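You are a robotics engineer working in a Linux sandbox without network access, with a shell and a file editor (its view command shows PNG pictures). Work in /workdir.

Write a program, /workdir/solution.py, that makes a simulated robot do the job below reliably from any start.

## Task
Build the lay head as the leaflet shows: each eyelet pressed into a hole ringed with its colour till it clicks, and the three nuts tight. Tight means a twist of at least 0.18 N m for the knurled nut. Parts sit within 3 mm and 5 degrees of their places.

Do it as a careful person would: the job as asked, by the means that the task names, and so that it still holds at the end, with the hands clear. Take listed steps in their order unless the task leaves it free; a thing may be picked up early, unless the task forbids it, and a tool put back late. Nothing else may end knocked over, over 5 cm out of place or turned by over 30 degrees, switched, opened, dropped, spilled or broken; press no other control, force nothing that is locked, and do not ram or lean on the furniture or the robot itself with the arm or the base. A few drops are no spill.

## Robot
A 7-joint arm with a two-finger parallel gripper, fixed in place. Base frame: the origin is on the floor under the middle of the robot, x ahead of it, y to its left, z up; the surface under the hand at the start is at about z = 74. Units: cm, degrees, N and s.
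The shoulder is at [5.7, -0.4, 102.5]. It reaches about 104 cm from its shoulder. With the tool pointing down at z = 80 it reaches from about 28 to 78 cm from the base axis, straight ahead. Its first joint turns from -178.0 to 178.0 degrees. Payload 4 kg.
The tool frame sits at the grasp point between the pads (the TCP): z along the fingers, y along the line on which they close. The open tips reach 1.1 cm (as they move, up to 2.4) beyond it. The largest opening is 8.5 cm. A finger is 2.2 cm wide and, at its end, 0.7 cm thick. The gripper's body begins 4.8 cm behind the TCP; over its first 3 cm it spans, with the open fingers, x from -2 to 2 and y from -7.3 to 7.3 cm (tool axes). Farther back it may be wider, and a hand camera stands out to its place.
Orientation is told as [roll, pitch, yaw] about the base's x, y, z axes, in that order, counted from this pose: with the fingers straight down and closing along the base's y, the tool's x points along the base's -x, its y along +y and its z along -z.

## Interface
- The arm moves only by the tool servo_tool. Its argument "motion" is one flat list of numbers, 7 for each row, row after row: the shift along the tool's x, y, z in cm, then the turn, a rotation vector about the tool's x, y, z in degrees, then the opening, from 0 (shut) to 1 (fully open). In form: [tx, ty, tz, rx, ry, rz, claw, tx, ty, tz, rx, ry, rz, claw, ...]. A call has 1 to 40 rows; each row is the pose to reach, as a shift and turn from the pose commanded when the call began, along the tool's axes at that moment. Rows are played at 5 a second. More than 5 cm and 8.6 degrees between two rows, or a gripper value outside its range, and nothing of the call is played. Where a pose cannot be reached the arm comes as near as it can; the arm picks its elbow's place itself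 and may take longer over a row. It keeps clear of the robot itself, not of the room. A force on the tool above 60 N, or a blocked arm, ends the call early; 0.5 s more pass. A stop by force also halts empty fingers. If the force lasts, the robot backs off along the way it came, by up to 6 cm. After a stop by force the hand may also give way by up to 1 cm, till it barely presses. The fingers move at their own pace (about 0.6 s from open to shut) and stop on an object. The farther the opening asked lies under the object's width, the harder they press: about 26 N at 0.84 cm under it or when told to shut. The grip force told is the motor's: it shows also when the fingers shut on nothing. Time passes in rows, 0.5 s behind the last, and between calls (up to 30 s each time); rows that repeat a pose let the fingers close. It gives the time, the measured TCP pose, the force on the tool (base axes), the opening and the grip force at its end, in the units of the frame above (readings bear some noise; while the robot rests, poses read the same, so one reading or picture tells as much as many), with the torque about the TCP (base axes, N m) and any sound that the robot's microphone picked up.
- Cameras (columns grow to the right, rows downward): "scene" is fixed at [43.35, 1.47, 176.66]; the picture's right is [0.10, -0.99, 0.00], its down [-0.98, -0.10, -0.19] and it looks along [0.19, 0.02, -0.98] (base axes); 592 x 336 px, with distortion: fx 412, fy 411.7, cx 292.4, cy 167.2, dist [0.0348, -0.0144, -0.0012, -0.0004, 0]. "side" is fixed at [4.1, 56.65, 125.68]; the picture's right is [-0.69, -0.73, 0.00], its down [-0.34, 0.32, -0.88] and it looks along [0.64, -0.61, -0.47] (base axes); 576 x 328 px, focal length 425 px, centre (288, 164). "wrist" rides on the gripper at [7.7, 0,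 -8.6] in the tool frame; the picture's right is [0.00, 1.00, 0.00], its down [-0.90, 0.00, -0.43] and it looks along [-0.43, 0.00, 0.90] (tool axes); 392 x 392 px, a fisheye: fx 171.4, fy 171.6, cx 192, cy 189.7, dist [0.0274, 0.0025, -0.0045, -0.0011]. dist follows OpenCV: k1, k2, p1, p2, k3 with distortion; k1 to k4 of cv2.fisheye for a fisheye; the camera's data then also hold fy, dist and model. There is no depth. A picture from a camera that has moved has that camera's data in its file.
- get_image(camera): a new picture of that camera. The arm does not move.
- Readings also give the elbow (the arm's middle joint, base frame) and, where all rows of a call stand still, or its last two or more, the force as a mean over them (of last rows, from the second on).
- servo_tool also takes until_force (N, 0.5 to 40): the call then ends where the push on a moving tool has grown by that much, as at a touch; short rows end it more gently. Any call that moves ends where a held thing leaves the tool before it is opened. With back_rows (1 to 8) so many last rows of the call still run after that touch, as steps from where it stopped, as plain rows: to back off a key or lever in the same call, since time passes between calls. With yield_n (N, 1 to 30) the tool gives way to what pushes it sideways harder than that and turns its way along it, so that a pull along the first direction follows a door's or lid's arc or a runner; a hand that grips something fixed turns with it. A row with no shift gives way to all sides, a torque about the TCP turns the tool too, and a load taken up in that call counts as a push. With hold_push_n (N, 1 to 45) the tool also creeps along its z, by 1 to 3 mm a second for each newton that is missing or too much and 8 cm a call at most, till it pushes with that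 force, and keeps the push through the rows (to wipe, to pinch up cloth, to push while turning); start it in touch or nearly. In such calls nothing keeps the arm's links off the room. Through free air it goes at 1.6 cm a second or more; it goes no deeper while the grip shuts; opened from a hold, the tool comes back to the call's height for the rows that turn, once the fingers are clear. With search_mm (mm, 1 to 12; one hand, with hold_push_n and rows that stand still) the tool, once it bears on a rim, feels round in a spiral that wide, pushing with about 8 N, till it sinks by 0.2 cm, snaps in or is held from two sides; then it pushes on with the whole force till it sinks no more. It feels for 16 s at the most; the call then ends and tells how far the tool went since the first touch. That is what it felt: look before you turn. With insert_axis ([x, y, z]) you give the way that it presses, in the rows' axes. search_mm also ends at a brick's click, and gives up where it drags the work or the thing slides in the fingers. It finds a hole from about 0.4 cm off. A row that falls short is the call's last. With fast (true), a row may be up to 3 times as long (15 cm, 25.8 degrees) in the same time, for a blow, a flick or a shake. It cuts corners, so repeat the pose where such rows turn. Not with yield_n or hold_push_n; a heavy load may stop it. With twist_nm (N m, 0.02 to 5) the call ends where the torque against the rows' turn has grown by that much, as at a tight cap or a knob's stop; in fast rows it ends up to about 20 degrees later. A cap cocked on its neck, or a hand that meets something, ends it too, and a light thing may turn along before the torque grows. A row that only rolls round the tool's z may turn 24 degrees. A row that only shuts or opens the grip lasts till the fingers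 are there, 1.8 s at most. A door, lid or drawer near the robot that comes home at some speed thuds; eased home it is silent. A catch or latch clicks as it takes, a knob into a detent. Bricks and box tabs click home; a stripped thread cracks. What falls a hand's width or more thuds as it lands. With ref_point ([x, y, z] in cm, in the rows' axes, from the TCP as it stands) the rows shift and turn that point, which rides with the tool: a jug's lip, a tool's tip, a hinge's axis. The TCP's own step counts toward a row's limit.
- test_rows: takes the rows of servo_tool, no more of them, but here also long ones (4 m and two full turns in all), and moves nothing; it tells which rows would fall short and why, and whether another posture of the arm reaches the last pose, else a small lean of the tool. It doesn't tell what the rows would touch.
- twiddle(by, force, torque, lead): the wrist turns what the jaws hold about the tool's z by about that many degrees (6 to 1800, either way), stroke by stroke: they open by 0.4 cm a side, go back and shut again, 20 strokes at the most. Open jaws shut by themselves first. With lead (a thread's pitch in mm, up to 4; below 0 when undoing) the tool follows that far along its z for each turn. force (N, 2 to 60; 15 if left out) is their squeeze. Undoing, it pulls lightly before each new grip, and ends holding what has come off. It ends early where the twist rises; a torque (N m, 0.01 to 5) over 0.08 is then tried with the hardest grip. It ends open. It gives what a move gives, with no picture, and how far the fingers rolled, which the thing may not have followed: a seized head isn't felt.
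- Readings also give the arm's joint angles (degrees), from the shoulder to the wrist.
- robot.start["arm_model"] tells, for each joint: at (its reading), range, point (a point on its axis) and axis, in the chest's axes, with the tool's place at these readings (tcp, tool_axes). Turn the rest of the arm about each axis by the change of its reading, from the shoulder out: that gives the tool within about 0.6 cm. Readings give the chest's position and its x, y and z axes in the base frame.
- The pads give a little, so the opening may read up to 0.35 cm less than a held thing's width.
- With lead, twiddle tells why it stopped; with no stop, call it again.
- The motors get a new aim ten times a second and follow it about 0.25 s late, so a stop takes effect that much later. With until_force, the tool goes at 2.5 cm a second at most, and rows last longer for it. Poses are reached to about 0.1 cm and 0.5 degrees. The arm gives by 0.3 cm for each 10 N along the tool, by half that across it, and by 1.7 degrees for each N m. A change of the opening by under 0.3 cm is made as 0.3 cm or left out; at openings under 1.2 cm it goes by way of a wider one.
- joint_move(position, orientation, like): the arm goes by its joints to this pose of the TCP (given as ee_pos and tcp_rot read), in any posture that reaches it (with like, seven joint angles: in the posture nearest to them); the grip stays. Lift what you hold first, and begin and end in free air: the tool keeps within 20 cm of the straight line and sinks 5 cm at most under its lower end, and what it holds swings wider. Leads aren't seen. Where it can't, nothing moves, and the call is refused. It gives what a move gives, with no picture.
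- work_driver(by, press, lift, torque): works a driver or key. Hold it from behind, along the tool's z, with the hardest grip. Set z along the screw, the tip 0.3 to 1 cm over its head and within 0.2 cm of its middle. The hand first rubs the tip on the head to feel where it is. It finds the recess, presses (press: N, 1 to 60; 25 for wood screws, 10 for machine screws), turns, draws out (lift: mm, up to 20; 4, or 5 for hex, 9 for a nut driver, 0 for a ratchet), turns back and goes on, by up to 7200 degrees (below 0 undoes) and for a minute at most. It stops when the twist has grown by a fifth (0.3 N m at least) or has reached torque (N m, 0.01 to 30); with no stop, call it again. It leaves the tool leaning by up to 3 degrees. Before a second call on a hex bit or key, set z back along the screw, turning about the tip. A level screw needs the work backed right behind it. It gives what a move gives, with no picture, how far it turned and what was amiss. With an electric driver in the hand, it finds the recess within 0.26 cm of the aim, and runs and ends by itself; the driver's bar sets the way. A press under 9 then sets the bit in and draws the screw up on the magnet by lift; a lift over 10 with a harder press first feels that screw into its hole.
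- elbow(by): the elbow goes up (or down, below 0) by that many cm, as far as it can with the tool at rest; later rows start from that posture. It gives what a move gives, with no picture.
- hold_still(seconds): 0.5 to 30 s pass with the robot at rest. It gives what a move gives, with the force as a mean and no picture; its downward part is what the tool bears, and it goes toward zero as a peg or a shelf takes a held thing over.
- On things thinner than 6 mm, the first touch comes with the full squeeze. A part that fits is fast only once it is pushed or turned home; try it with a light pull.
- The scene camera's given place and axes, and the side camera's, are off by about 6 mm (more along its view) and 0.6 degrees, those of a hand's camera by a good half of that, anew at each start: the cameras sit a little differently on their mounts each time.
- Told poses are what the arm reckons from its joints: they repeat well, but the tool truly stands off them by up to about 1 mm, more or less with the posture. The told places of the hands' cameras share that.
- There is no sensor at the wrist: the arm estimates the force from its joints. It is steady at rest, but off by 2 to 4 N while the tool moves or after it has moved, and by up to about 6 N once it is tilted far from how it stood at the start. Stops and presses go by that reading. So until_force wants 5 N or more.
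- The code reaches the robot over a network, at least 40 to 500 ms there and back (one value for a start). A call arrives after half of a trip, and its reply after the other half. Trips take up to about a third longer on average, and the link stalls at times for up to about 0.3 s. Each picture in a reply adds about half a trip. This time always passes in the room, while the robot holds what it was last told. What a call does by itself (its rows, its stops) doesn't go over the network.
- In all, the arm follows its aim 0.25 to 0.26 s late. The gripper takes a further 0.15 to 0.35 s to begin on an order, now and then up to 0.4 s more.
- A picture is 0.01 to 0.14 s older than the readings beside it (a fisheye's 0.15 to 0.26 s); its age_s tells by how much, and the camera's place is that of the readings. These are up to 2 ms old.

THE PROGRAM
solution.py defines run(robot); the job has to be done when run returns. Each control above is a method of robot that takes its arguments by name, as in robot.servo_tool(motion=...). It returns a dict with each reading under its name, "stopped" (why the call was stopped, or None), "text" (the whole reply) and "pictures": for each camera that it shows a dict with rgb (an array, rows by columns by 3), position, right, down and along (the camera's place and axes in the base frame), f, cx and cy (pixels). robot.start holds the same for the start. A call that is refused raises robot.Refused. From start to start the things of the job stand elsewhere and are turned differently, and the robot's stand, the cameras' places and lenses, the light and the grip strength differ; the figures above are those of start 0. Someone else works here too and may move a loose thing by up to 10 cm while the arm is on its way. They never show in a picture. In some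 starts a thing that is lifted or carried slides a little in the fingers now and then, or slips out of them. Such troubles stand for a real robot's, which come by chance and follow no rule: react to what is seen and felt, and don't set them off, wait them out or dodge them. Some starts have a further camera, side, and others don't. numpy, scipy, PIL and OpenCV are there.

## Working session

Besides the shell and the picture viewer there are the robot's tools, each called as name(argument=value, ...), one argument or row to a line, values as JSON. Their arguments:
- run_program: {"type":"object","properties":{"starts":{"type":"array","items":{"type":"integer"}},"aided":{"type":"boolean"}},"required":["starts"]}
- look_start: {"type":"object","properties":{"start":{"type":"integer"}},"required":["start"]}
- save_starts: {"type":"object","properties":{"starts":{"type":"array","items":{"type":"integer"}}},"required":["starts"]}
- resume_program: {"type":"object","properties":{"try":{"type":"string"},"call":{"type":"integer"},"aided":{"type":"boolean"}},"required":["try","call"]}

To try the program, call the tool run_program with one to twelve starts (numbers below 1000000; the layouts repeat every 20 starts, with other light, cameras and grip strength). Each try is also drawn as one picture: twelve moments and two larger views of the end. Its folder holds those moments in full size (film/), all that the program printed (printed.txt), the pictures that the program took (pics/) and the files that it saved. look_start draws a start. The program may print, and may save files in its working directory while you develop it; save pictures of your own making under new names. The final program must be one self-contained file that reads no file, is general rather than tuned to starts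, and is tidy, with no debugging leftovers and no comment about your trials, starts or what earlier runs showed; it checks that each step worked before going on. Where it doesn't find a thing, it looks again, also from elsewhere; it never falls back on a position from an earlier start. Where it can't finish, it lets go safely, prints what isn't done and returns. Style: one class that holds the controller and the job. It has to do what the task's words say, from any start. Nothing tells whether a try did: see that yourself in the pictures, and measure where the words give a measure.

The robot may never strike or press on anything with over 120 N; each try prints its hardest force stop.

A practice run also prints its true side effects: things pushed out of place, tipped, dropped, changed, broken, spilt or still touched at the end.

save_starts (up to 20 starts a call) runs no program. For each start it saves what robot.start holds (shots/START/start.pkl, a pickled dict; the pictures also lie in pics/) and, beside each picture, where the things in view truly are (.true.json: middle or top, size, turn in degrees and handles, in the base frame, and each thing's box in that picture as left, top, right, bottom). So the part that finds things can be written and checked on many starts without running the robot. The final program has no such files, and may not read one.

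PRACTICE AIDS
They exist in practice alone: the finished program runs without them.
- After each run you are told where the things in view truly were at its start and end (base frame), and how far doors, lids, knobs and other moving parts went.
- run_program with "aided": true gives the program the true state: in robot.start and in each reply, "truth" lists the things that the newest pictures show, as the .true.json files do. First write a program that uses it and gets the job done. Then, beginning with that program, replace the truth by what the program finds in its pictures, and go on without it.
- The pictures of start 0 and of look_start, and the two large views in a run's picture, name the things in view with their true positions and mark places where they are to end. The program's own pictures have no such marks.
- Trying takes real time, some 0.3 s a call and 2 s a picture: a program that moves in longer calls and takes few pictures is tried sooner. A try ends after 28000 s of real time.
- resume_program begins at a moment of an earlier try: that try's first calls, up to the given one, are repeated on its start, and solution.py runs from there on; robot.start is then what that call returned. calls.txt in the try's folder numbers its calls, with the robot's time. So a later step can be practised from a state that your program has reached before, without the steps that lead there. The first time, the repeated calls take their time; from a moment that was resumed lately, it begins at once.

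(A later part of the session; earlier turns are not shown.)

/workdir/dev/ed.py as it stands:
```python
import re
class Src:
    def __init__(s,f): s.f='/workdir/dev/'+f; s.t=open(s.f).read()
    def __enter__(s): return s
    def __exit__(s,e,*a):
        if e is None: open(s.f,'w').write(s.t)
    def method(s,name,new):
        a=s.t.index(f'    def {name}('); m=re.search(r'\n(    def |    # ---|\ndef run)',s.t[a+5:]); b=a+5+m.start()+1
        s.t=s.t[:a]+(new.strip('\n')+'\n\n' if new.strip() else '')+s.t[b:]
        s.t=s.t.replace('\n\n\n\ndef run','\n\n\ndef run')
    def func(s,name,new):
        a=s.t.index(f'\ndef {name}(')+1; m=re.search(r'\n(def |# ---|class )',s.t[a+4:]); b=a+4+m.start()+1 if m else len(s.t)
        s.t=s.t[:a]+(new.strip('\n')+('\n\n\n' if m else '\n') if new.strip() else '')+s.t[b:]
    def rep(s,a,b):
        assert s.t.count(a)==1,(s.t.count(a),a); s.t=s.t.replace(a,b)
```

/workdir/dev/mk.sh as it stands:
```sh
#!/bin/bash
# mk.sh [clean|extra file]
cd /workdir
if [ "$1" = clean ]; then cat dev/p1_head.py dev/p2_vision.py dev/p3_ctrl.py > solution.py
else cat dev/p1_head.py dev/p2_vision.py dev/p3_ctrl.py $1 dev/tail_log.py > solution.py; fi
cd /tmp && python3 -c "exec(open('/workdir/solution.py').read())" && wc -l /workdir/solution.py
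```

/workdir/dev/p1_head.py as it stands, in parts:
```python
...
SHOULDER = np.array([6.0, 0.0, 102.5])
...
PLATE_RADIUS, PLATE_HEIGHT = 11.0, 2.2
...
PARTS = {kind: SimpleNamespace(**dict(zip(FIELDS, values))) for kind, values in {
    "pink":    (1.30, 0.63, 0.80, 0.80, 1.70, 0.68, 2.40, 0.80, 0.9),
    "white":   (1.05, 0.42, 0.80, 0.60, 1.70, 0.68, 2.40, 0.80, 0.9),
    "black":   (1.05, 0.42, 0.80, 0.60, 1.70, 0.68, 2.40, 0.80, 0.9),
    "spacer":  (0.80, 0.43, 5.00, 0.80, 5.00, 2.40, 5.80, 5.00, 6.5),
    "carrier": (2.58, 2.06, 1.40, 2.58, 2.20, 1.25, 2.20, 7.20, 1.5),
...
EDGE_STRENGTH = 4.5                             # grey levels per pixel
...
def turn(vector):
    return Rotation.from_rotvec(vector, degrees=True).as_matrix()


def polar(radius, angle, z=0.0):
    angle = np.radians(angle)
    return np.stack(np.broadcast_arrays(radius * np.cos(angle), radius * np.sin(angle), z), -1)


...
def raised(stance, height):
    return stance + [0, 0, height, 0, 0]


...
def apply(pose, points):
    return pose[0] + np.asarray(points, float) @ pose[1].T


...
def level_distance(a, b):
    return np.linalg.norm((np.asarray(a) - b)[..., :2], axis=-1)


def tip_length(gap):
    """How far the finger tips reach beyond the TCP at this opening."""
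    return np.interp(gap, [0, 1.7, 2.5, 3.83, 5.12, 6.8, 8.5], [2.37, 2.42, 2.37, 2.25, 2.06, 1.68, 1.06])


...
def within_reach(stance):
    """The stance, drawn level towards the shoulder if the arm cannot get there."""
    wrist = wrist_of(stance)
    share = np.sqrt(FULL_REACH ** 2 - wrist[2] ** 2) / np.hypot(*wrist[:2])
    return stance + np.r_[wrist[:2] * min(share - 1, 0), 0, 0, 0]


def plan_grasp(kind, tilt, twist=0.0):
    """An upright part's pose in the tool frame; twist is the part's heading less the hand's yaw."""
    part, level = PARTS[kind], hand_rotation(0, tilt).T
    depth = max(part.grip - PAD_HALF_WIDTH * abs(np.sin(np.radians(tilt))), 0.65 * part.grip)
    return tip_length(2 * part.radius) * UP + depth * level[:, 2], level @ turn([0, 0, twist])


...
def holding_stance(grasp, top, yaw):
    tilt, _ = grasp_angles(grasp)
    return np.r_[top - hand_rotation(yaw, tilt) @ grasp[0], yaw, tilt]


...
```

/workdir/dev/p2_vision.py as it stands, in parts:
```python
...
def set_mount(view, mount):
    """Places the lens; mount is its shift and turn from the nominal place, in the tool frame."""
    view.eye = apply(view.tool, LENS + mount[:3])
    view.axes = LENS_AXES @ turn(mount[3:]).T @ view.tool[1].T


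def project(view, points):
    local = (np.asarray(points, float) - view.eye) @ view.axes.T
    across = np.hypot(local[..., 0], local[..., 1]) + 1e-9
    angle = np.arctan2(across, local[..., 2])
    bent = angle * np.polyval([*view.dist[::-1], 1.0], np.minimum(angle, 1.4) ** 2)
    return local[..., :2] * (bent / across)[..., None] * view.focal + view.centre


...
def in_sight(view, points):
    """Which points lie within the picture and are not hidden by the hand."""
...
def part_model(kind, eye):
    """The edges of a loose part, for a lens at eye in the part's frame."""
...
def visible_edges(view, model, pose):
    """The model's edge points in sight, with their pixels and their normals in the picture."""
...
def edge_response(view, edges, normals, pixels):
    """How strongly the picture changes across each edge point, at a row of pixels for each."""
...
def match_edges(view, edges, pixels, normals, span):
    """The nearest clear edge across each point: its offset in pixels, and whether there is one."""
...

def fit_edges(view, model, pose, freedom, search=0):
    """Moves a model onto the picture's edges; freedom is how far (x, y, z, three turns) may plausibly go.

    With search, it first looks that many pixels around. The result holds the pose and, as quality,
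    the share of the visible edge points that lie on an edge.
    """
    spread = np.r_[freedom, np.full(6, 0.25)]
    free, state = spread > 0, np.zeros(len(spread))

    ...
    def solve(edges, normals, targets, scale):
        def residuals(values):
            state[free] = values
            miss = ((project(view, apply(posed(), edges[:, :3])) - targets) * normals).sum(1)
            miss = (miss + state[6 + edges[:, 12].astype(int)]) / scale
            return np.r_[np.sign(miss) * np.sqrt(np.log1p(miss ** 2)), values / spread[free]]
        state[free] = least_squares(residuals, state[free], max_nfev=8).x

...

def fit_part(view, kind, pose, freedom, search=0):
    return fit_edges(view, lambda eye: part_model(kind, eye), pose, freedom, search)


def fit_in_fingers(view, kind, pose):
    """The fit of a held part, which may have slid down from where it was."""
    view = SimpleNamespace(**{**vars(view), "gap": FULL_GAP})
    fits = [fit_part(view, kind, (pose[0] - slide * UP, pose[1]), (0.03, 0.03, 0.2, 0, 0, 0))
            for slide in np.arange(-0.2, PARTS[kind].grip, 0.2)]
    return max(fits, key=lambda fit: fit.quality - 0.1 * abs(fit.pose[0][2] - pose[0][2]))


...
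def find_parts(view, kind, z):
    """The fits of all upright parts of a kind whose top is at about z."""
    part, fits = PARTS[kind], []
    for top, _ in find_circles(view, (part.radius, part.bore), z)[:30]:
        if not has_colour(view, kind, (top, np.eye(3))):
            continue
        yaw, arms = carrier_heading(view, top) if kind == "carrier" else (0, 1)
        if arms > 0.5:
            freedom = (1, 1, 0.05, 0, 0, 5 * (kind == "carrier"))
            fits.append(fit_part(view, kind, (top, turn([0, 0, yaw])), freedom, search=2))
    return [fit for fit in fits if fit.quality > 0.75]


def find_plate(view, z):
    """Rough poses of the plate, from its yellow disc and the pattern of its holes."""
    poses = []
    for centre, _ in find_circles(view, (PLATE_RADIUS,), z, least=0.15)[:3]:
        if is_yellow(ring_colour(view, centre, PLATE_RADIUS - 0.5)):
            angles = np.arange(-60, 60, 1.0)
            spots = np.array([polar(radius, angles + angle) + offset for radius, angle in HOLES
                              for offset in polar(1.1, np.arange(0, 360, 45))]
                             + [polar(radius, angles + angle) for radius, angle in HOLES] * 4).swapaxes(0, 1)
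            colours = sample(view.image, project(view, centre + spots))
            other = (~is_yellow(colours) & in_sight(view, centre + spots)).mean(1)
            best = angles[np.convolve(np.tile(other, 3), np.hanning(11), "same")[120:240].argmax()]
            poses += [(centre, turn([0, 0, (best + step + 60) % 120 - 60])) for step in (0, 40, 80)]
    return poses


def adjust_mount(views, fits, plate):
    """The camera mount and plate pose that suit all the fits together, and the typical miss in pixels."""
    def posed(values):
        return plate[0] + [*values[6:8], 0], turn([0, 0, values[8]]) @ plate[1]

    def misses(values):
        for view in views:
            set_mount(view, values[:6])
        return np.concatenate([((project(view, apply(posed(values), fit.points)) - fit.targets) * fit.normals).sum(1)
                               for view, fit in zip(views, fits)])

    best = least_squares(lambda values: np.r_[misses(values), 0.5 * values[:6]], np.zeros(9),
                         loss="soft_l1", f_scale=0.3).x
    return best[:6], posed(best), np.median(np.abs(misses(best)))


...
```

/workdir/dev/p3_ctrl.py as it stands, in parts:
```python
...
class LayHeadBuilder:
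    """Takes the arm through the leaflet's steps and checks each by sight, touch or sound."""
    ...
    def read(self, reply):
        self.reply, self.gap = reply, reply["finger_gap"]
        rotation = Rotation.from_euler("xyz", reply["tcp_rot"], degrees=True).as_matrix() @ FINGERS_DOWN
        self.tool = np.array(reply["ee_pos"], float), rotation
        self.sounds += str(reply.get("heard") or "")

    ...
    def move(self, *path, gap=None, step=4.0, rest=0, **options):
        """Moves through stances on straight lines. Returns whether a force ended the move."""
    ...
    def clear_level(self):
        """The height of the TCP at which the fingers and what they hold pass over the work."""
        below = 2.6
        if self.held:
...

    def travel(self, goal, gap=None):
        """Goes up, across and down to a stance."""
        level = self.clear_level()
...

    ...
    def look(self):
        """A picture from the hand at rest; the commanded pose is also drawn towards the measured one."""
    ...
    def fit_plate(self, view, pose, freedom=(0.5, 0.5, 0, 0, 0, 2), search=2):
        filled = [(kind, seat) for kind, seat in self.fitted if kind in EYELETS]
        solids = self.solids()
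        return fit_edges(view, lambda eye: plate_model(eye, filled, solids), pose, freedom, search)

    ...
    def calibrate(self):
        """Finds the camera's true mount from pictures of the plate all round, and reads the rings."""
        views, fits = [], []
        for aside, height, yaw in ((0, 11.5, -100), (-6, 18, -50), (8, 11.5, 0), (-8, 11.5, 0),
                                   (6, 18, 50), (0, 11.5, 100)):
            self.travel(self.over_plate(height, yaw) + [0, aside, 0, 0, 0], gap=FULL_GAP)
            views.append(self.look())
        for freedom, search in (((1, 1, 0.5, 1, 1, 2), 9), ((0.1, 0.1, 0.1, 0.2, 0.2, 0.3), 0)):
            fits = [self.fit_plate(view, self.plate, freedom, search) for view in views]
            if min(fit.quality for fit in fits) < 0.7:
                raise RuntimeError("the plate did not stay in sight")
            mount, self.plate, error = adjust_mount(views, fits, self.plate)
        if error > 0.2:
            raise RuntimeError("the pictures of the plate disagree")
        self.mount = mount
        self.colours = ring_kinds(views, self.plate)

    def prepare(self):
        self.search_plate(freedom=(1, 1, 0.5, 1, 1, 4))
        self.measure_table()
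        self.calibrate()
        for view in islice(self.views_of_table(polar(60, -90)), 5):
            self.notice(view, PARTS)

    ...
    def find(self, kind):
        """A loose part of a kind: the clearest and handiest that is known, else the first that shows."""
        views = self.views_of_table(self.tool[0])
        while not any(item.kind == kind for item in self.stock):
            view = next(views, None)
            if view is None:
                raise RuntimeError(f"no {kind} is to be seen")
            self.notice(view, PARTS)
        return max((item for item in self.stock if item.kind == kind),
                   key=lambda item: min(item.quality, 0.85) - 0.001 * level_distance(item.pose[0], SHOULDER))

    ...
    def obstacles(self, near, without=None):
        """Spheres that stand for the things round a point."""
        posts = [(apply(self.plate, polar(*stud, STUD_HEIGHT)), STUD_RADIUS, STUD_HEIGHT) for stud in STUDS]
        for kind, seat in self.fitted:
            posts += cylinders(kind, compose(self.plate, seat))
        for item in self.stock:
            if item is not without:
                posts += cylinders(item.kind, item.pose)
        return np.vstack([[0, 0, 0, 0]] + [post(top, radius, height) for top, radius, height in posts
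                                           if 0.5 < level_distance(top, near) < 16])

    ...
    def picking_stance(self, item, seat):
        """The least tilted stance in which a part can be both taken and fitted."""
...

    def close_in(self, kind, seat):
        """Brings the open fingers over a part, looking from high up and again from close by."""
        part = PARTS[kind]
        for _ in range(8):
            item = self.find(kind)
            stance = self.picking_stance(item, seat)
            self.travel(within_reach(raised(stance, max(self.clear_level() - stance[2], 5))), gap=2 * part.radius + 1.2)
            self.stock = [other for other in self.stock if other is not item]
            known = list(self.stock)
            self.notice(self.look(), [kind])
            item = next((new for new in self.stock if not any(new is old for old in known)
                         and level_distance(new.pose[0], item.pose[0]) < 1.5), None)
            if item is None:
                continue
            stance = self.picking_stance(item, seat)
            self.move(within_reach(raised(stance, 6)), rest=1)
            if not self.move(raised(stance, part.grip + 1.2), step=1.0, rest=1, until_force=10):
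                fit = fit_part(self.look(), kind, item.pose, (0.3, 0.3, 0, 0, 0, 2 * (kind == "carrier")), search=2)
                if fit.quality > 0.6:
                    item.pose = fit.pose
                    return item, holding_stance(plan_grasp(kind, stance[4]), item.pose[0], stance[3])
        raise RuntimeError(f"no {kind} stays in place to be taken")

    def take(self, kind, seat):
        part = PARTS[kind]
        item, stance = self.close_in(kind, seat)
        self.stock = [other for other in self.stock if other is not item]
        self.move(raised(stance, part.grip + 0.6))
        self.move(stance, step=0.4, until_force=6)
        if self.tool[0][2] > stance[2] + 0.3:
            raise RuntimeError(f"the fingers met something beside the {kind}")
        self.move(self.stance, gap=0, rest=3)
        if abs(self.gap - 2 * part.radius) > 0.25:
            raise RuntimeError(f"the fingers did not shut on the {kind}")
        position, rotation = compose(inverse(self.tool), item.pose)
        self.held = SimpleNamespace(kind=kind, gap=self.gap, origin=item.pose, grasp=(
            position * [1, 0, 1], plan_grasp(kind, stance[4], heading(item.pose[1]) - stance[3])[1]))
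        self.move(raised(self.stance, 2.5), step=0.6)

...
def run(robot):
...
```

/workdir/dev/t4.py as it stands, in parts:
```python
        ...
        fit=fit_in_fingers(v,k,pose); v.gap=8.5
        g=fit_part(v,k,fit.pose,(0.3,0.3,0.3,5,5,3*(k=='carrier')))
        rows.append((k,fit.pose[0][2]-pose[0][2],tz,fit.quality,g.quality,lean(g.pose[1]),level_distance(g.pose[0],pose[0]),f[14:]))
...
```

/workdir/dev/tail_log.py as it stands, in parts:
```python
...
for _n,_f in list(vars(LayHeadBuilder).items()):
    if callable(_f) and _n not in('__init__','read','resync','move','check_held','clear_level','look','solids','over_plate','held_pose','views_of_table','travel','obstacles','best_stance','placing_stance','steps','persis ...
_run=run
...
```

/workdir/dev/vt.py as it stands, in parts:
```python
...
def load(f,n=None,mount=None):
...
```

```bash
cd /workdir/dev; python3 - <<'EOF'
from ed import Src
with Src('p2_vision.py') as s:
    s.func('fit_edges','''
def best_shift(view, edges, pixels, normals, search):
    """The shift of the edge points, by up to so many pixels, that suits the picture best, and its score."""
    shifts = np.mgrid[-search:search + 0.1:0.7, -search:search + 0.1:0.7].reshape(2, -1).T
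    response = edge_response(view, edges, normals, pixels[:, None] + shifts)
    score = np.sqrt(np.clip(response, 0, 8 * EDGE_STRENGTH)).mean(0)
    return shifts[score.argmax()], score.max()


def misses(match, pose):
    """How many pixels each matched edge point lies off its edge."""
    return ((project(match.view, apply(pose, match.edges[:, :3])) - match.targets) * match.normals).sum(1)


def fit_edges(views, model, pose, freedom, search=0):
    """Moves a model onto the pictures' edges; freedom is how far (x, y, z, three turns) may plausibly go.

    With search, it first looks that many pixels around. The result holds the pose and, as quality,
    the share of the visible edge points that lie on an edge.
    """
    spread = np.r_[freedom, np.full(6, 0.25)]
    free, state = spread > 0, np.zeros(len(spread))

    def posed():
        return pose[0] + state[:3], turn(state[3:6]) @ pose[1]

    def swell(edges):
        return state[6 + edges[:, 12].astype(int)]

    def pair_up(view, span):
        edges, pixels, normals = visible_edges(view, model, posed())
        if len(edges) < 15:
            return None
        if span > 2:
            found, targets = np.full(len(edges), True), pixels + best_shift(view, edges, pixels, normals, search)[0]
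        else:
            pixels = pixels + swell(edges)[:, None] * normals
            offsets, found = match_edges(view, edges, pixels, normals, span)
            targets = pixels + offsets[:, None] * normals
        return SimpleNamespace(view=view, edges=edges[found], normals=normals[found], targets=targets[found], found=found)

    def residuals(values, scale):
        state[free] = values
        miss = np.concatenate([misses(match, posed()) + swell(match.edges) for match in matches]) / scale
        return np.r_[np.sign(miss) * np.sqrt(np.log1p(miss ** 2)), values / spread[free]]

    for span in [6.0] * bool(search) + [2.0, 1.5, 1.25, 1.0]:
        matches = [pair_up(view, span) for view in views]
        if not all(matches):
            return SimpleNamespace(pose=pose, quality=0.0)
        state[free] = least_squares(residuals, state[free], args=(0.3 * span + 0.2,), max_nfev=8).x
    for match in matches:
        match.targets -= swell(match.edges)[:, None] * match.normals
    return SimpleNamespace(pose=posed(), quality=np.mean([match.found.mean() for match in matches]), matches=matches)
''')
    s.func('fit_part','''
def fit_part(views, kind, pose, freedom, search=0):
    return fit_edges(views, lambda eye: part_model(kind, eye), pose, freedom, search)
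''')
    s.rep("fits = [fit_part(view, kind, (pose[0]","fits = [fit_part([view], kind, (pose[0]")
    s.rep("fits.append(fit_part(view, kind,","fits.append(fit_part([view], kind,")
    s.func('adjust_mount','''
def adjust_mount(fits, plate):
    """The camera mount and plate pose that suit all the fits together, and the typical miss in pixels."""
    matches = [match for fit in fits for match in fit.matches]

    def posed(values):
        return plate[0] + [*values[6:8], 0], turn([0, 0, values[8]]) @ plate[1]

    def errors(values):
        for match in matches:
            set_mount(match.view, values[:6])
        return np.concatenate([misses(match, posed(values)) for match in matches])

    best = least_squares(lambda values: np.r_[errors(values), 0.5 * values[:6]], np.zeros(9),
                         loss="soft_l1", f_scale=0.3).x
    return best[:6], posed(best), np.median(np.abs(errors(best)))
''')
    s.rep('''def find_plate(view, z):''','''def find_stored_parts(view, table):
    """The parts of all kinds in a picture; where two claim one spot, a far larger or else the clearer one wins."""
    items = [SimpleNamespace(kind=kind, pose=fit.pose, quality=fit.quality, sightings=1)
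             for kind, part in PARTS.items() for fit in find_parts(view, kind, table + part.stored)]
    rays = [item.pose[0] - view.eye for item in items]
    spots = [(ray / np.linalg.norm(ray), PARTS[item.kind].radius / np.linalg.norm(ray), item.quality)
             for item, ray in zip(items, rays)]
    return [item for item, (ray, size, quality) in zip(items, spots)
            if not any(np.linalg.norm(other_ray - ray) < other_size
                       and (other_size > 1.4 * size or other_size > size / 1.4 and other_quality > quality)
                       for other_ray, other_size, other_quality in spots)]


def find_plate(view, z):''')
with Src('p3_ctrl.py') as s:
    s.rep("return fit_edges(view, lambda eye: plate_model","return fit_edges([view], lambda eye: plate_model")
    s.rep("adjust_mount(views, fits, self.plate)","adjust_mount(fits, self.plate)")
    s.method('notice','''
    def notice(self, view):
        """Brings the stock up to date: what shows beside the plate is added, what fails to show is dropped."""
        seen = [item for item in find_stored_parts(view, self.table)
                if level_distance(on_level(view.eye, item.pose[0], self.plate[0][2]), self.plate[0]) > PLATE_RADIUS]
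        for old in self.stock[:]:
            again = next((item for item in seen if same_part(item, old)), None)
            if again:
                again.sightings += old.sightings
            if again or (level_distance(old.pose[0], view.eye) < 0.6 * (view.eye[2] - old.pose[0][2])
                         and in_sight(view, old.pose[0] + polar(2.0, np.arange(0, 360, 45))).all()):
                self.forget(old)
        self.stock += seen

    def forget(self, item):
        self.stock = [other for other in self.stock if other is not item]
''')
    s.t=s.t.replace("self.notice(view, PARTS)","self.notice(view)")
    s.rep("key=lambda item: min(item.quality, 0.85) - 0.001 * level_distance(item.pose[0], SHOULDER))","key=lambda item: min(item.sightings, 2) - 0.01 * level_distance(item.pose[0], SHOULDER))")
    s.rep("the clearest and handiest that is known","the surest and handiest that is known")
    s.rep("            if item is not without:\n","            if item is not without and item.sightings > 1:\n")
    s.method('close_in','''
    def spot(self, kind, seat):
        """Brings the open fingers high over a part that is still where it was seen. Returns it with the picture."""
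        for _ in range(10):
            item = self.find(kind)
            stance = self.picking_stance(item, seat)
            self.travel(within_reach(raised(stance, max(self.clear_level() - stance[2], 5))),
                        gap=2 * PARTS[kind].radius + 1.2)
            view = self.look()
            self.notice(view)
            self.forget(item)
            again = next((new for new in self.stock if same_part(new, item)), None)
            if again:
                return again, view
        raise RuntimeError(f"no {kind} stays in place to be taken")

    def close_in(self, item, view, seat):
        """Looks at a part again from close by. Returns the stance that takes it."""
        kind, stance = item.kind, self.picking_stance(item, seat)
        self.forget(item)
        self.move(within_reach(raised(stance, 6)), rest=1)
        if self.move(raised(stance, PARTS[kind].grip + 1.2), step=1.0, rest=1, until_force=10):
            raise RuntimeError(f"the fingers met something above the {kind}")
        close, turns = self.look(), (0, 0, 2 * (kind == "carrier"))
        both = fit_part([view, close], kind, item.pose, (0.5, 0.5, 0.5, *turns), search=3)
        if both.quality > 0.7 and abs(both.pose[0][2] - item.pose[0][2]) > 0.45:
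            item.pose = both.pose
        fit = fit_part([close], kind, item.pose, (0.3, 0.3, 0, *turns), search=2)
        if fit.quality < 0.6:
            raise RuntimeError(f"the {kind} is not where it was seen")
        item.pose = fit.pose
        self.dbg(both.pose[0] - fit.pose[0], both.quality, fit.quality)
        return holding_stance(plan_grasp(kind, stance[4]), item.pose[0], stance[3])

    def dbg(self, *a):
        pass
''')
    s.rep('''        item, stance = self.close_in(kind, seat)
        self.stock = [other for other in self.stock if other is not item]
''','''        item, view = self.spot(kind, seat)
        stance = self.close_in(item, view, seat)
''')
with Src('p1_head.py') as s:
    s.rep('''def tip_length(gap):''','''def on_level(eye, point, z):
    """Where the line of sight through a point meets the level z."""
    return eye + (point - eye) * (z - eye[2]) / (point[2] - eye[2])


def same_part(first, second):
    return first.kind == second.kind and level_distance(first.pose[0], second.pose[0]) < 0.8


def tip_length(gap):''')
with Src('tail_log.py') as s:
    s.rep("'clicked')","'clicked','forget')")
with Src('t4.py') as s: s.rep("fit_part(v,k","fit_part([v],k")
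EOF
cat > t6.py <<'EOF'
# replay of notice() on saved views: prints the stock's errors
exec(open('/workdir/dev/vt.py').read().split("if __name__")[0]+open('/workdir/dev/p3_ctrl.py').read())
for a in sys.argv[2:]:
  for d in sorted(glob.glob(f'/workdir/runs/{a}*')):
    fs=eval('sorted(glob.glob(d+"/v*.pkl"))'+sys.argv[1]); b=LayHeadBuilder.__new__(LayHeadBuilder); b.stock=[]; t=time.time()
    for f in fs:
        v=load(f); b.table,b.plate=v.raw['table'],v.raw['plate']; b.notice(v)
    print(d[14:],round((time.time()-t)/len(fs),1),{k:''.join(str(i.sightings) for i in b.stock if i.kind==k) for k in PARTS})
EOF
python3 t6.py '[8:13]' 015; ./mk.sh
```

```text
015_start11 4.4 {'pink': '322', 'white': '223222', 'black': '122', 'spacer': '233', 'carrier': '3', 'nut': '233', 'die': ''}
015_start13 6.5 {'pink': '322', 'white': '322222', 'black': '322', 'spacer': '233', 'carrier': '2', 'nut': '233', 'die': '2'}
015_start17 3.3 {'pink': '232', 'white': '223222', 'black': '232', 'spacer': '233', 'carrier': '3', 'nut': '233', 'die': '2'}
015_start18 3.1 {'pink': '232', 'white': '322222', 'black': '322', 'spacer': '233', 'carrier': '3', 'nut': '122', 'die': '1'}
015_start21 3.7 {'pink': '322', 'white': '223222', 'black': '23', 'spacer': '211', 'carrier': '3', 'nut': '233', 'die': '2'}
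015_start23 5.7 {'pink': '232', 'white': '232222', 'black': '232', 'spacer': '233', 'carrier': '3', 'nut': '112', 'die': '2'}
015_start24 4.6 {'pink': '322', 'white': '223222', 'black': '232', 'spacer': '213', 'carrier': '2', 'nut': '223', 'die': '2'}
015_start25 4.0 {'pink': '322', 'white': '223222', 'black': '232', 'spacer': '233', 'carrier': '3', 'nut': '233', 'die': '2'}
015_start26 3.0 {'pink': '322', 'white': '223222', 'black': '23', 'spacer': '233', 'carrier': '2', 'nut': '2331', 'die': '2'}
015_start27 3.2 {'pink': '322', 'white': '232222', 'black': '232', 'spacer': '233', 'carrier': '2', 'nut': '223', 'die': '2'}
015_start28 2.4 {'pink': '322', 'white': '222232', 'black': '223', 'spacer': '233', 'carrier': '3', 'nut': '233', 'die': '2'}
015_start9 2.5 {'pink': '322', 'white': '222322', 'black': '232', 'spacer': '233', 'carrier': '3', 'nut': '112', 'die': '2'}
1170 /workdir/solution.py
```

```bash
cd /workdir/dev; ./mk.sh; python3 - <<'EOF'
exec(open('/workdir/dev/vt.py').read().split("if __name__")[0])
import cProfile,pstats
v=load('15_9',9)
cProfile.run("find_stored_parts(v,74.0)",'/tmp/prof'); pstats.Stats('/tmp/prof').sort_stats('cumtime').print_stats(12)
EOF
```

```text
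1170 /workdir/solution.py
Mon Dec 28 14:00:39 2026    /tmp/prof

         715322 function calls (714656 primitive calls) in 6.339 seconds

   Ordered by: cumulative time
   List reduced from 296 to 12 due to restriction <12>

   ncalls  tottime  percall  cumtime  percall filename:lineno(function)
        1    0.000    0.000    6.339    6.339 {built-in method builtins.exec}
        1    0.000    0.000    6.338    6.338 <string>:1(<module>)
        1    0.000    0.000    6.338    6.338 <string>:536(find_stored_parts)
        7    0.018    0.003    6.337    0.905 <string>:523(find_parts)
       18    0.000    0.000    4.131    0.229 <string>:501(fit_part)
       18    0.008    0.000    4.131    0.229 <string>:459(fit_edges)
```

run_program(
  starts=[9],
  aided=true,
)

```text
start 9: the program ran to its end; ended at 1523 s after 601 calls; force stops 0; side effects: none; picture: runs/016_start9/film.png
truly, at the start (base frame, cm): lay plate middle [64.7, 3.1, 78.4], turned -81.0 degrees; die carrier middle [73.1, -20.3, 75.1], turned -84.0 degrees; closing die middle [71.1, -33.4, 75.4], turned -117.0 degrees; long spacer middle [62.0, -13.5, 77.3], turned -90.0 degrees; long spacer middle [62.0, -20.0, 77.3], turned -90.0 degrees; long spacer middle [62.0, -26.5, 77.3], turned -90.0 degrees; pink eyelet middle [58.5, 34.8, 75.6], turned -90.0 degrees; pink eyelet middle [64.0, 40.1, 75.6], turned -78.0 degrees; pink eyelet middle [58.5, 24.0, 75.6], turned -90.0 degrees; black eyelet middle [64.1, 29.4, 75.6], turned -90.0 degrees; white eyelet middle [69.7, 34.8, 75.6], turned -90.0 degrees; white eyelet middle [58.5, 40.2, 75.6], turned -90.0 degrees; black eyelet middle [69.7, 24.0, 75.6], turned -90.0 degrees; white eyelet middle [58.5, 29.4, 75.6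], turned -90.0 degrees; white eyelet middle [64.1, 34.8, 75.6], turned -90.0 degrees; black eyelet middle [69.7, 40.2, 75.6], turned -90.0 degrees
truly, at the end (base frame, cm): lay plate middle [64.7, 3.1, 78.4], turned -81.0 degrees; die carrier middle [66.3, 3.4, 82.3], turned -81.0 degrees; closing die middle [64.8, 3.2, 83.4], turned -87.0 degrees; long spacer middle [71.1, 4.2, 78.7], turned -62.0 degrees; long spacer middle [60.7, 8.2, 78.7], turned -58.0 degrees; long spacer middle [62.4, -2.8, 78.7], turned -73.0 degrees; pink eyelet middle [61.3, 2.6, 76.2], turned -155.0 degrees; pink eyelet middle [66.8, 0.5, 76.2], turned -113.0 degrees; pink eyelet middle [65.9, 6.3, 76.2], turned -111.0 degrees; black eyelet middle [67.9, 11.6, 76.2], turned -116.0 degrees; white eyelet middle [73.5, 1.5, 76.2], turned -158.0 degrees; white eyelet middle [57.0, 7.8, 76.2], turned -114.0 degrees; black eyelet middle [55.8, 1.7, 76.2], turned -110.0 degrees; white eyelet middle [72.5, 7.5, 76.2], turned -82.0 degrees; white eyelet middle [58.8, -3.7, 76.2], turned -128.0 degrees; black eyelet middle [70.4, -3.8, 76.2], turned -112.0 degrees
```

```bash
cd /workdir/dev; grep "> dbg" ../runs/016_start9/short.log | sed 's/ *> dbg//; s/  */ /g' | tr '\n' ';'; echo; python3 - <<'EOF'
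from ed import Src
with Src('p2_vision.py') as s:
    a=s.t.index("    def residuals(values, scale):"); b=s.t.index("    for match in matches:\n        match.targets -=")
    s.t=s.t[:a]+'''    for span in [6.0] * bool(search) + [2.0, 1.5, 1.25, 1.0]:
        matches = [pair_up(view, span) for view in views]
        if not all(matches):
            return SimpleNamespace(pose=pose, quality=0.0)
        miss = np.concatenate([misses(match, posed()) + swell(match.edges) for match in matches])
        slopes = np.vstack([miss_slopes(match, posed()) for match in matches])[:, free]
        step, prior = np.zeros(free.sum()), spread[free] ** -2.0
        for _ in range(6):
            weighted = slopes.T / ((0.3 * span + 0.2) ** 2 + (miss + slopes @ step) ** 2)
            step = -np.linalg.solve(weighted @ slopes + np.diag(prior), weighted @ miss + prior * state[free])
        state[free] += step
'''+s.t[b:]
    s.rep('''def fit_edges(''','''def miss_slopes(match, pose):
    """How the misses change with the model's shift, with its turn and with the swell of each group."""
    points = apply(pose, match.edges[:, :3])
    moved = project(match.view, points + 0.001 * np.eye(3)[:, None]) - project(match.view, points)
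    shift = 1000 * (moved * match.normals).sum(-1).T
    return np.hstack([shift, np.radians(np.cross(points - pose[0], shift)), match.edges[:, 12:] == np.arange(6)])


def fit_edges(''')
EOF
python3 t6.py '[8:13]' 015_start2[1368] 015_start9; python3 t4.py | cut -c1-130
```

```text
 [ 0.01 0. -0.02] 0.94 0.97 ; [ 0.07 0.04 -0.14] 0.93 0.94 ; [ 0.03 0. -0.04] 0.94 0.95 ; [ 0.03 0.01 -0.06] 1.00 1.00 ; [-0. 0. -0.] 0.99 0.99 ; [ 0.04 0.01 -0.06] 0.97 0.97 ; [-0.01 -0.02 0.02] 0.98 0.97 ; [ 0.03 0. -0.05] 0.98 0.99 ; [ 0.05 0.02 -0.07] 0.97 0.97 ; [ 0.07 -0.02 -0.08] 0.97 0.95 ; [-0. -0. -0.] 0.99 0.99 ; [ 0.01 0.02 -0.02] 0.99 0.95 ; [ 0. 0. -0.01] 0.89 0.83 ; [ 0.02 -0.02 -0.05] 0.88 0.89 ; [ 0.01 -0.01 -0.03] 0.91 0.88 ; [ 0.01 -0.01 -0.01] 0.98 0.96 ; [ 0.02 -0.02 -0.05] 0.95 0.96 ; [ 0.05 -0.03 -0.1 ] 0.98 0.99 ; [ 0.02 -0.02 -0.05] 0.93 0.96 ; [-0.04 0. 0.06] 0.97 0.97 ;
015_start21 1.1 {'pink': '322', 'white': '223222', 'black': '23', 'spacer': '211', 'carrier': '3', 'nut': '233', 'die': '2'}
015_start23 1.1 {'pink': '232', 'white': '232222', 'black': '232', 'spacer': '233', 'carrier': '3', 'nut': '112', 'die': '2'}
015_start26 1.2 {'pink': '322', 'white': '223222', 'black': '23', 'spacer': '233', 'carrier': '2', 'nut': '2331', 'die': '2'}
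015_start28 1.2 {'pink': '322', 'white': '222232', 'black': '223', 'spacer': '233', 'carrier': '3', 'nut': '233', 'die': '2'}
015_start9 1.1 {'pink': '322', 'white': '222322', 'black': '232', 'spacer': '233', 'carrier': '3', 'nut': '112', 'die': '2'}
pink 86 dz [-0.38 -0.35 -0.03  0.03  0.08] err [-0.18 -0.11 -0.02  0.05  0.1 ] q [0.77 0.81 0.88] gq [0.81 0.84 0.9 ] lean [5.37 6
white 108 dz [-0.08 -0.06 -0.02  0.03  0.06] err [-0.13 -0.09 -0.02  0.04  0.09] q [0.65 0.75 0.84] gq [0.66 0.78 0.88] lean [4.86
black 54 dz [-0.11 -0.08 -0.03  0.01  0.07] err [-0.18 -0.12 -0.05  0.04  0.08] q [0.7  0.75 0.85] gq [0.66 0.78 0.87] lean [3.95 
spacer 54 dz [-0.14 -0.05  0.    0.09  0.19] err [-0.13 -0.07 -0.01  0.06  0.09] q [0.78 0.8  0.86] gq [0.76 0.78 0.86] lean [0.48
carrier 18 dz [-0.08 -0.06 -0.04  0.03  0.04] err [-0.12 -0.11 -0.03  0.02  0.02] q [0.78 0.81 0.88] gq [0.78 0.78 0.87] lean [0.5
nut 54 dz [-0.07 -0.06 -0.04  0.    0.03] err  q [0.9  0.91 0.95] gq [0.89 0.91 0.94] lean [1.91 3.11 3.54] dxy [0.23 0.28]
die 16 dz [-0.   -0.    0.08  0.1   0.11] err [-0.01 -0.    0.05  0.13  0.13] q [0.91 0.93 0.95] gq [0.82 0.86 0.91] lean [3.51 4.
[('white', '-0.01 0.02 0.65', '014_start11/v048.pkl'), ('pink', '-0.27 -0.09 0.92', '014_start12/v024.pkl'), ('black', '-0.11 0.07
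```

```bash
cd /workdir; ls; ls dev; cat dev/mk.sh; wc -l dev/p*.py dev/tail_log.py; cat dev/p1_head.py
```

```text
dev
pics
runs
shots
solution.py
start0
ba0.py
base.py
col1.py
ed.py
geo.py
lg.sh
meas.py
meas2.py
mk.sh
p1_head.py
p2_vision.py
p3_ctrl.py
p3_v1.py.bak
p4_test.py
show.py
st1.py
st2.py
st3.py
t1.py
t2.py
t3.py
t4.py
t5.py
t6.py
tail_log.py
vt.py
x_torque.py
#!/bin/bash
# mk.sh [clean|extra file]
cd /workdir
if [ "$1" = clean ]; then cat dev/p1_head.py dev/p2_vision.py dev/p3_ctrl.py > solution.py
else cat dev/p1_head.py dev/p2_vision.py dev/p3_ctrl.py $1 dev/tail_log.py > solution.py; fi
cd /tmp && python3 -c "exec(open('/workdir/solution.py').read())" && wc -l /workdir/solution.py
  211 dev/p1_head.py
  387 dev/p2_vision.py
  520 dev/p3_ctrl.py
    5 dev/p4_test.py
   61 dev/tail_log.py
 1184 total
"""Builds the lay head: eyelets, spacers, die carrier, nuts and closing die, in the leaflet's order.

All places come from the wrist camera, whose mount is first calibrated on the lay plate.
Units: cm, degrees, N. A pose is a pair (position, rotation matrix) in the base frame; a stance is a
pose of the hand, written as (x, y, z, yaw, tilt).
"""
from itertools import islice
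from types import SimpleNamespace

import cv2
import numpy as np
from scipy.optimize import least_squares
from scipy.spatial.transform import Rotation

UP = np.array([0.0, 0.0, 1.0])
FINGERS_DOWN = np.diag([-1.0, 1.0, -1.0])

# The arm and its hand.
SHOULDER = np.array([6.0, 0.0, 102.5])
WRIST_TO_TCP = 30.95
EASY_REACH, FULL_REACH = 72.0, 73.2            # shoulder to wrist
WORK_POSTURE = [-35, 50, -80, 85, -130, -90, -40]   # wrist flipped, so joint 7 is mid-range
STIFFNESS = 18.0                               # N per cm that the arm gives
FULL_GAP, PAD_HALF_WIDTH = 8.5, 1.1
LENS = np.array([7.7, 0.0, -8.68])
LENS_AXES = np.array([[0.0, 1.0, 0.0], [-0.90259, 0.0, -0.43051], [-0.43051, 0.0, 0.90259]])

TABLE_LEVEL = 74.0                              # roughly; a touch on the plate refines it

# The lay plate; its frame is in the middle of its top face, with x towards a stud.
PLATE_RADIUS, PLATE_HEIGHT = 11.0, 2.2
STUD_CIRCLE, STUD_RADIUS, STUD_HEIGHT = 6.4, 0.4, 6.5
STUDS = [(STUD_CIRCLE, a) for a in (0, 120, 240)]
HOLES = [(3.4, a) for a in (60, 180, 300)] + [(9.0, a) for a in range(20, 360, 40)]
RING_RADII, RING_HALF_WIDTH = [1.5] * 3 + [1.25] * 9, 0.13
ARM_THICKNESS, ARM_HALF_WIDTH = 0.8, 1.15

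# The loose parts; a part's frame is in the middle of its top face. Each is a head (its radius and
# depth) on a stem (its radius). grip: how far the finger tips go down it; stored: its top above the
# table; seat: its top above the plate once fitted; entry: how far above that it meets its hole or stud.
FIELDS = ("radius", "bore", "head", "stem", "height", "grip", "stored", "seat", "entry")
PARTS = {kind: SimpleNamespace(**dict(zip(FIELDS, values))) for kind, values in {
    "pink":    (1.30, 0.63, 0.80, 0.80, 1.70, 0.68, 2.40, 0.80, 0.9),
    "white":   (1.05, 0.42, 0.80, 0.60, 1.70, 0.68, 2.40, 0.80, 0.9),
    "black":   (1.05, 0.42, 0.80, 0.60, 1.70, 0.68, 2.40, 0.80, 0.9),
    "spacer":  (0.80, 0.43, 5.00, 0.80, 5.00, 2.40, 5.80, 5.00, 6.5),
    "carrier": (2.58, 2.06, 1.40, 2.58, 2.20, 1.25, 2.20, 7.20, 1.5),
    "nut":     (1.39, 0.46, 1.35, 0.85, 2.15, 1.10, 2.95, 7.95, 0.7),
    "die":     (2.00, 1.15, 2.80, 2.00, 2.80, 1.20, 2.80, 8.60, 1.4),
}.items()}
EYELETS = ("pink", "white", "black")

NUT_PITCH, NUT_TORQUE = 1.25, 0.3               # mm, N m

TABLE_COLOUR = np.array([100.0, 104.0, 94.0])   # pictures are balanced to this
YELLOWNESS = np.array([0.5, 0.5, -1.0])
EDGE_STRENGTH = 4.5                             # grey levels per pixel


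# ---------------------------------------------------------------- geometry

def turn(vector):
    return Rotation.from_rotvec(vector, degrees=True).as_matrix()


def polar(radius, angle, z=0.0):
    angle = np.radians(angle)
    return np.stack(np.broadcast_arrays(radius * np.cos(angle), radius * np.sin(angle), z), -1)


def hand_rotation(yaw, tilt=0.0):
    """Fingers down, tilted away from the camera about the closing line, then turned by yaw."""
    return turn([0, 0, yaw]) @ turn([0, -tilt, 0]) @ FINGERS_DOWN


def pose_of(stance):
    return np.array(stance[:3], float), hand_rotation(*stance[3:])


def stance_of(pose, yaw_near):
    (x, y, z), rotation = pose
    yaw = np.degrees(np.arctan2(-rotation[0, 1], rotation[1, 1]))
    tilt = np.degrees(np.arctan2(rotation[:, 2] @ polar(1.0, yaw), -rotation[2, 2]))
    return np.array([x, y, z, yaw_near + wrapped(yaw - yaw_near, 360), tilt])


def raised(stance, height):
    return stance + [0, 0, height, 0, 0]


def wrapped(angle, period):
    return (angle + period / 2) % period - period / 2


def bearing(point):
    return np.degrees(np.arctan2(point[1], point[0] - SHOULDER[0]))


def heading(rotation):
    return np.degrees(np.arctan2(rotation[1, 0], rotation[0, 0]))


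def lean(rotation):
    return np.degrees(np.arccos(np.clip(rotation[2, 2], -1, 1)))


def apply(pose, points):
    return pose[0] + np.asarray(points, float) @ pose[1].T


def compose(first, second):
    return apply(first, second[0]), first[1] @ second[1]


def inverse(pose):
    return -pose[0] @ pose[1], pose[1].T


def relative(pose, points):
    return (np.asarray(points, float) - pose[0]) @ pose[1]


def level_distance(a, b):
    return np.linalg.norm((np.asarray(a) - b)[..., :2], axis=-1)


def on_level(eye, point, z):
    """Where the line of sight through a point meets the level z."""
    return eye + (point - eye) * (z - eye[2]) / (point[2] - eye[2])


def same_part(first, second):
    return first.kind == second.kind and level_distance(first.pose[0], second.pose[0]) < 0.8


def tip_length(gap):
    """How far the finger tips reach beyond the TCP at this opening."""
    return np.interp(gap, [0, 1.7, 2.5, 3.83, 5.12, 6.8, 8.5], [2.37, 2.42, 2.37, 2.25, 2.06, 1.68, 1.06])


def wrist_of(stance):
    """The wrist's place as seen from the shoulder."""
    return stance[:3] - WRIST_TO_TCP * hand_rotation(*stance[3:])[:, 2] - SHOULDER


def reach(stance):
    return np.linalg.norm(wrist_of(stance))


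def within_reach(stance):
    """The stance, drawn level towards the shoulder if the arm cannot get there."""
    wrist = wrist_of(stance)
    share = np.sqrt(FULL_REACH ** 2 - wrist[2] ** 2) / np.hypot(*wrist[:2])
    return stance + np.r_[wrist[:2] * min(share - 1, 0), 0, 0, 0]


def plan_grasp(kind, tilt, twist=0.0):
    """An upright part's pose in the tool frame; twist is the part's heading less the hand's yaw."""
    part, level = PARTS[kind], hand_rotation(0, tilt).T
    depth = max(part.grip - PAD_HALF_WIDTH * abs(np.sin(np.radians(tilt))), 0.65 * part.grip)
    return tip_length(2 * part.radius) * UP + depth * level[:, 2], level @ turn([0, 0, twist])


def grasp_angles(grasp):
    """The tilt at which the hand holds the part upright, and the part's twist."""
    tilt = np.degrees(np.arctan2(-grasp[1][0, 2], -grasp[1][2, 2]))
    return tilt, heading(hand_rotation(0, tilt) @ grasp[1])


def holding_stance(grasp, top, yaw):
    tilt, _ = grasp_angles(grasp)
    return np.r_[top - hand_rotation(yaw, tilt) @ grasp[0], yaw, tilt]


def hand_boxes(gap):
    """The hand as boxes (low corner, high corner) in the tool frame, for its half with y > 0."""
    half, tip = gap / 2, tip_length(gap)
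    return np.array([
        [[-1.1, half, tip - 3.8], [1.1, half + 0.75, tip]],
        [[-0.9, half, tip - 4.0], [0.9, half + 1.55, tip - 0.5]],
        [[-2.0, max(half - 1.2, 0), -5.0], [2.0, half + 3.2, tip - 3.7]],
        [[-2.0, 0, -8.0], [2.0, 7.0, -4.0]],
        [[-4.2, 0, -16.0], [4.2, 5.0, -7.0]],
    ])


def hand_clearance(tool, gap, obstacles):
    """The least distance between the hand with its camera and spheres (x, y, z, radius)."""
    boxes = np.concatenate([hand_boxes(gap), [[[5.0, 0, -13.0], [11.0, 2.2, -7.6]]]])
    points = relative(tool, obstacles[:, :3])
    points[:, 1] = np.abs(points[:, 1])
    outside = np.maximum(np.maximum(boxes[:, None, 0] - points, points - boxes[:, None, 1]), 0)
    return (np.linalg.norm(outside, axis=-1) - obstacles[:, 3]).min()


def cylinders(kind, pose):
    """Upright cylinders (top, radius, height) that together fill a part."""
    part = PARTS[kind]
    if kind != "carrier":
        return [(pose[0], part.radius, part.height)]
    return [(pose[0], part.radius, part.height)] + [
        (apply(pose, polar(radius, angle, -part.head)), ARM_HALF_WIDTH, ARM_THICKNESS)
        for _, angle in STUDS for radius in np.linspace(2.8, STUD_CIRCLE, 5)]


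def post(top, radius, height):
    """Spheres that stand for an upright cylinder."""
    rim = polar(max(radius - 0.3, 0), np.arange(0, 360, 30))
    return np.array([[*(top + point - depth * UP), 0.3]
                     for depth in np.arange(0.3, max(height, 0.4), 0.7) for point in rim])
```

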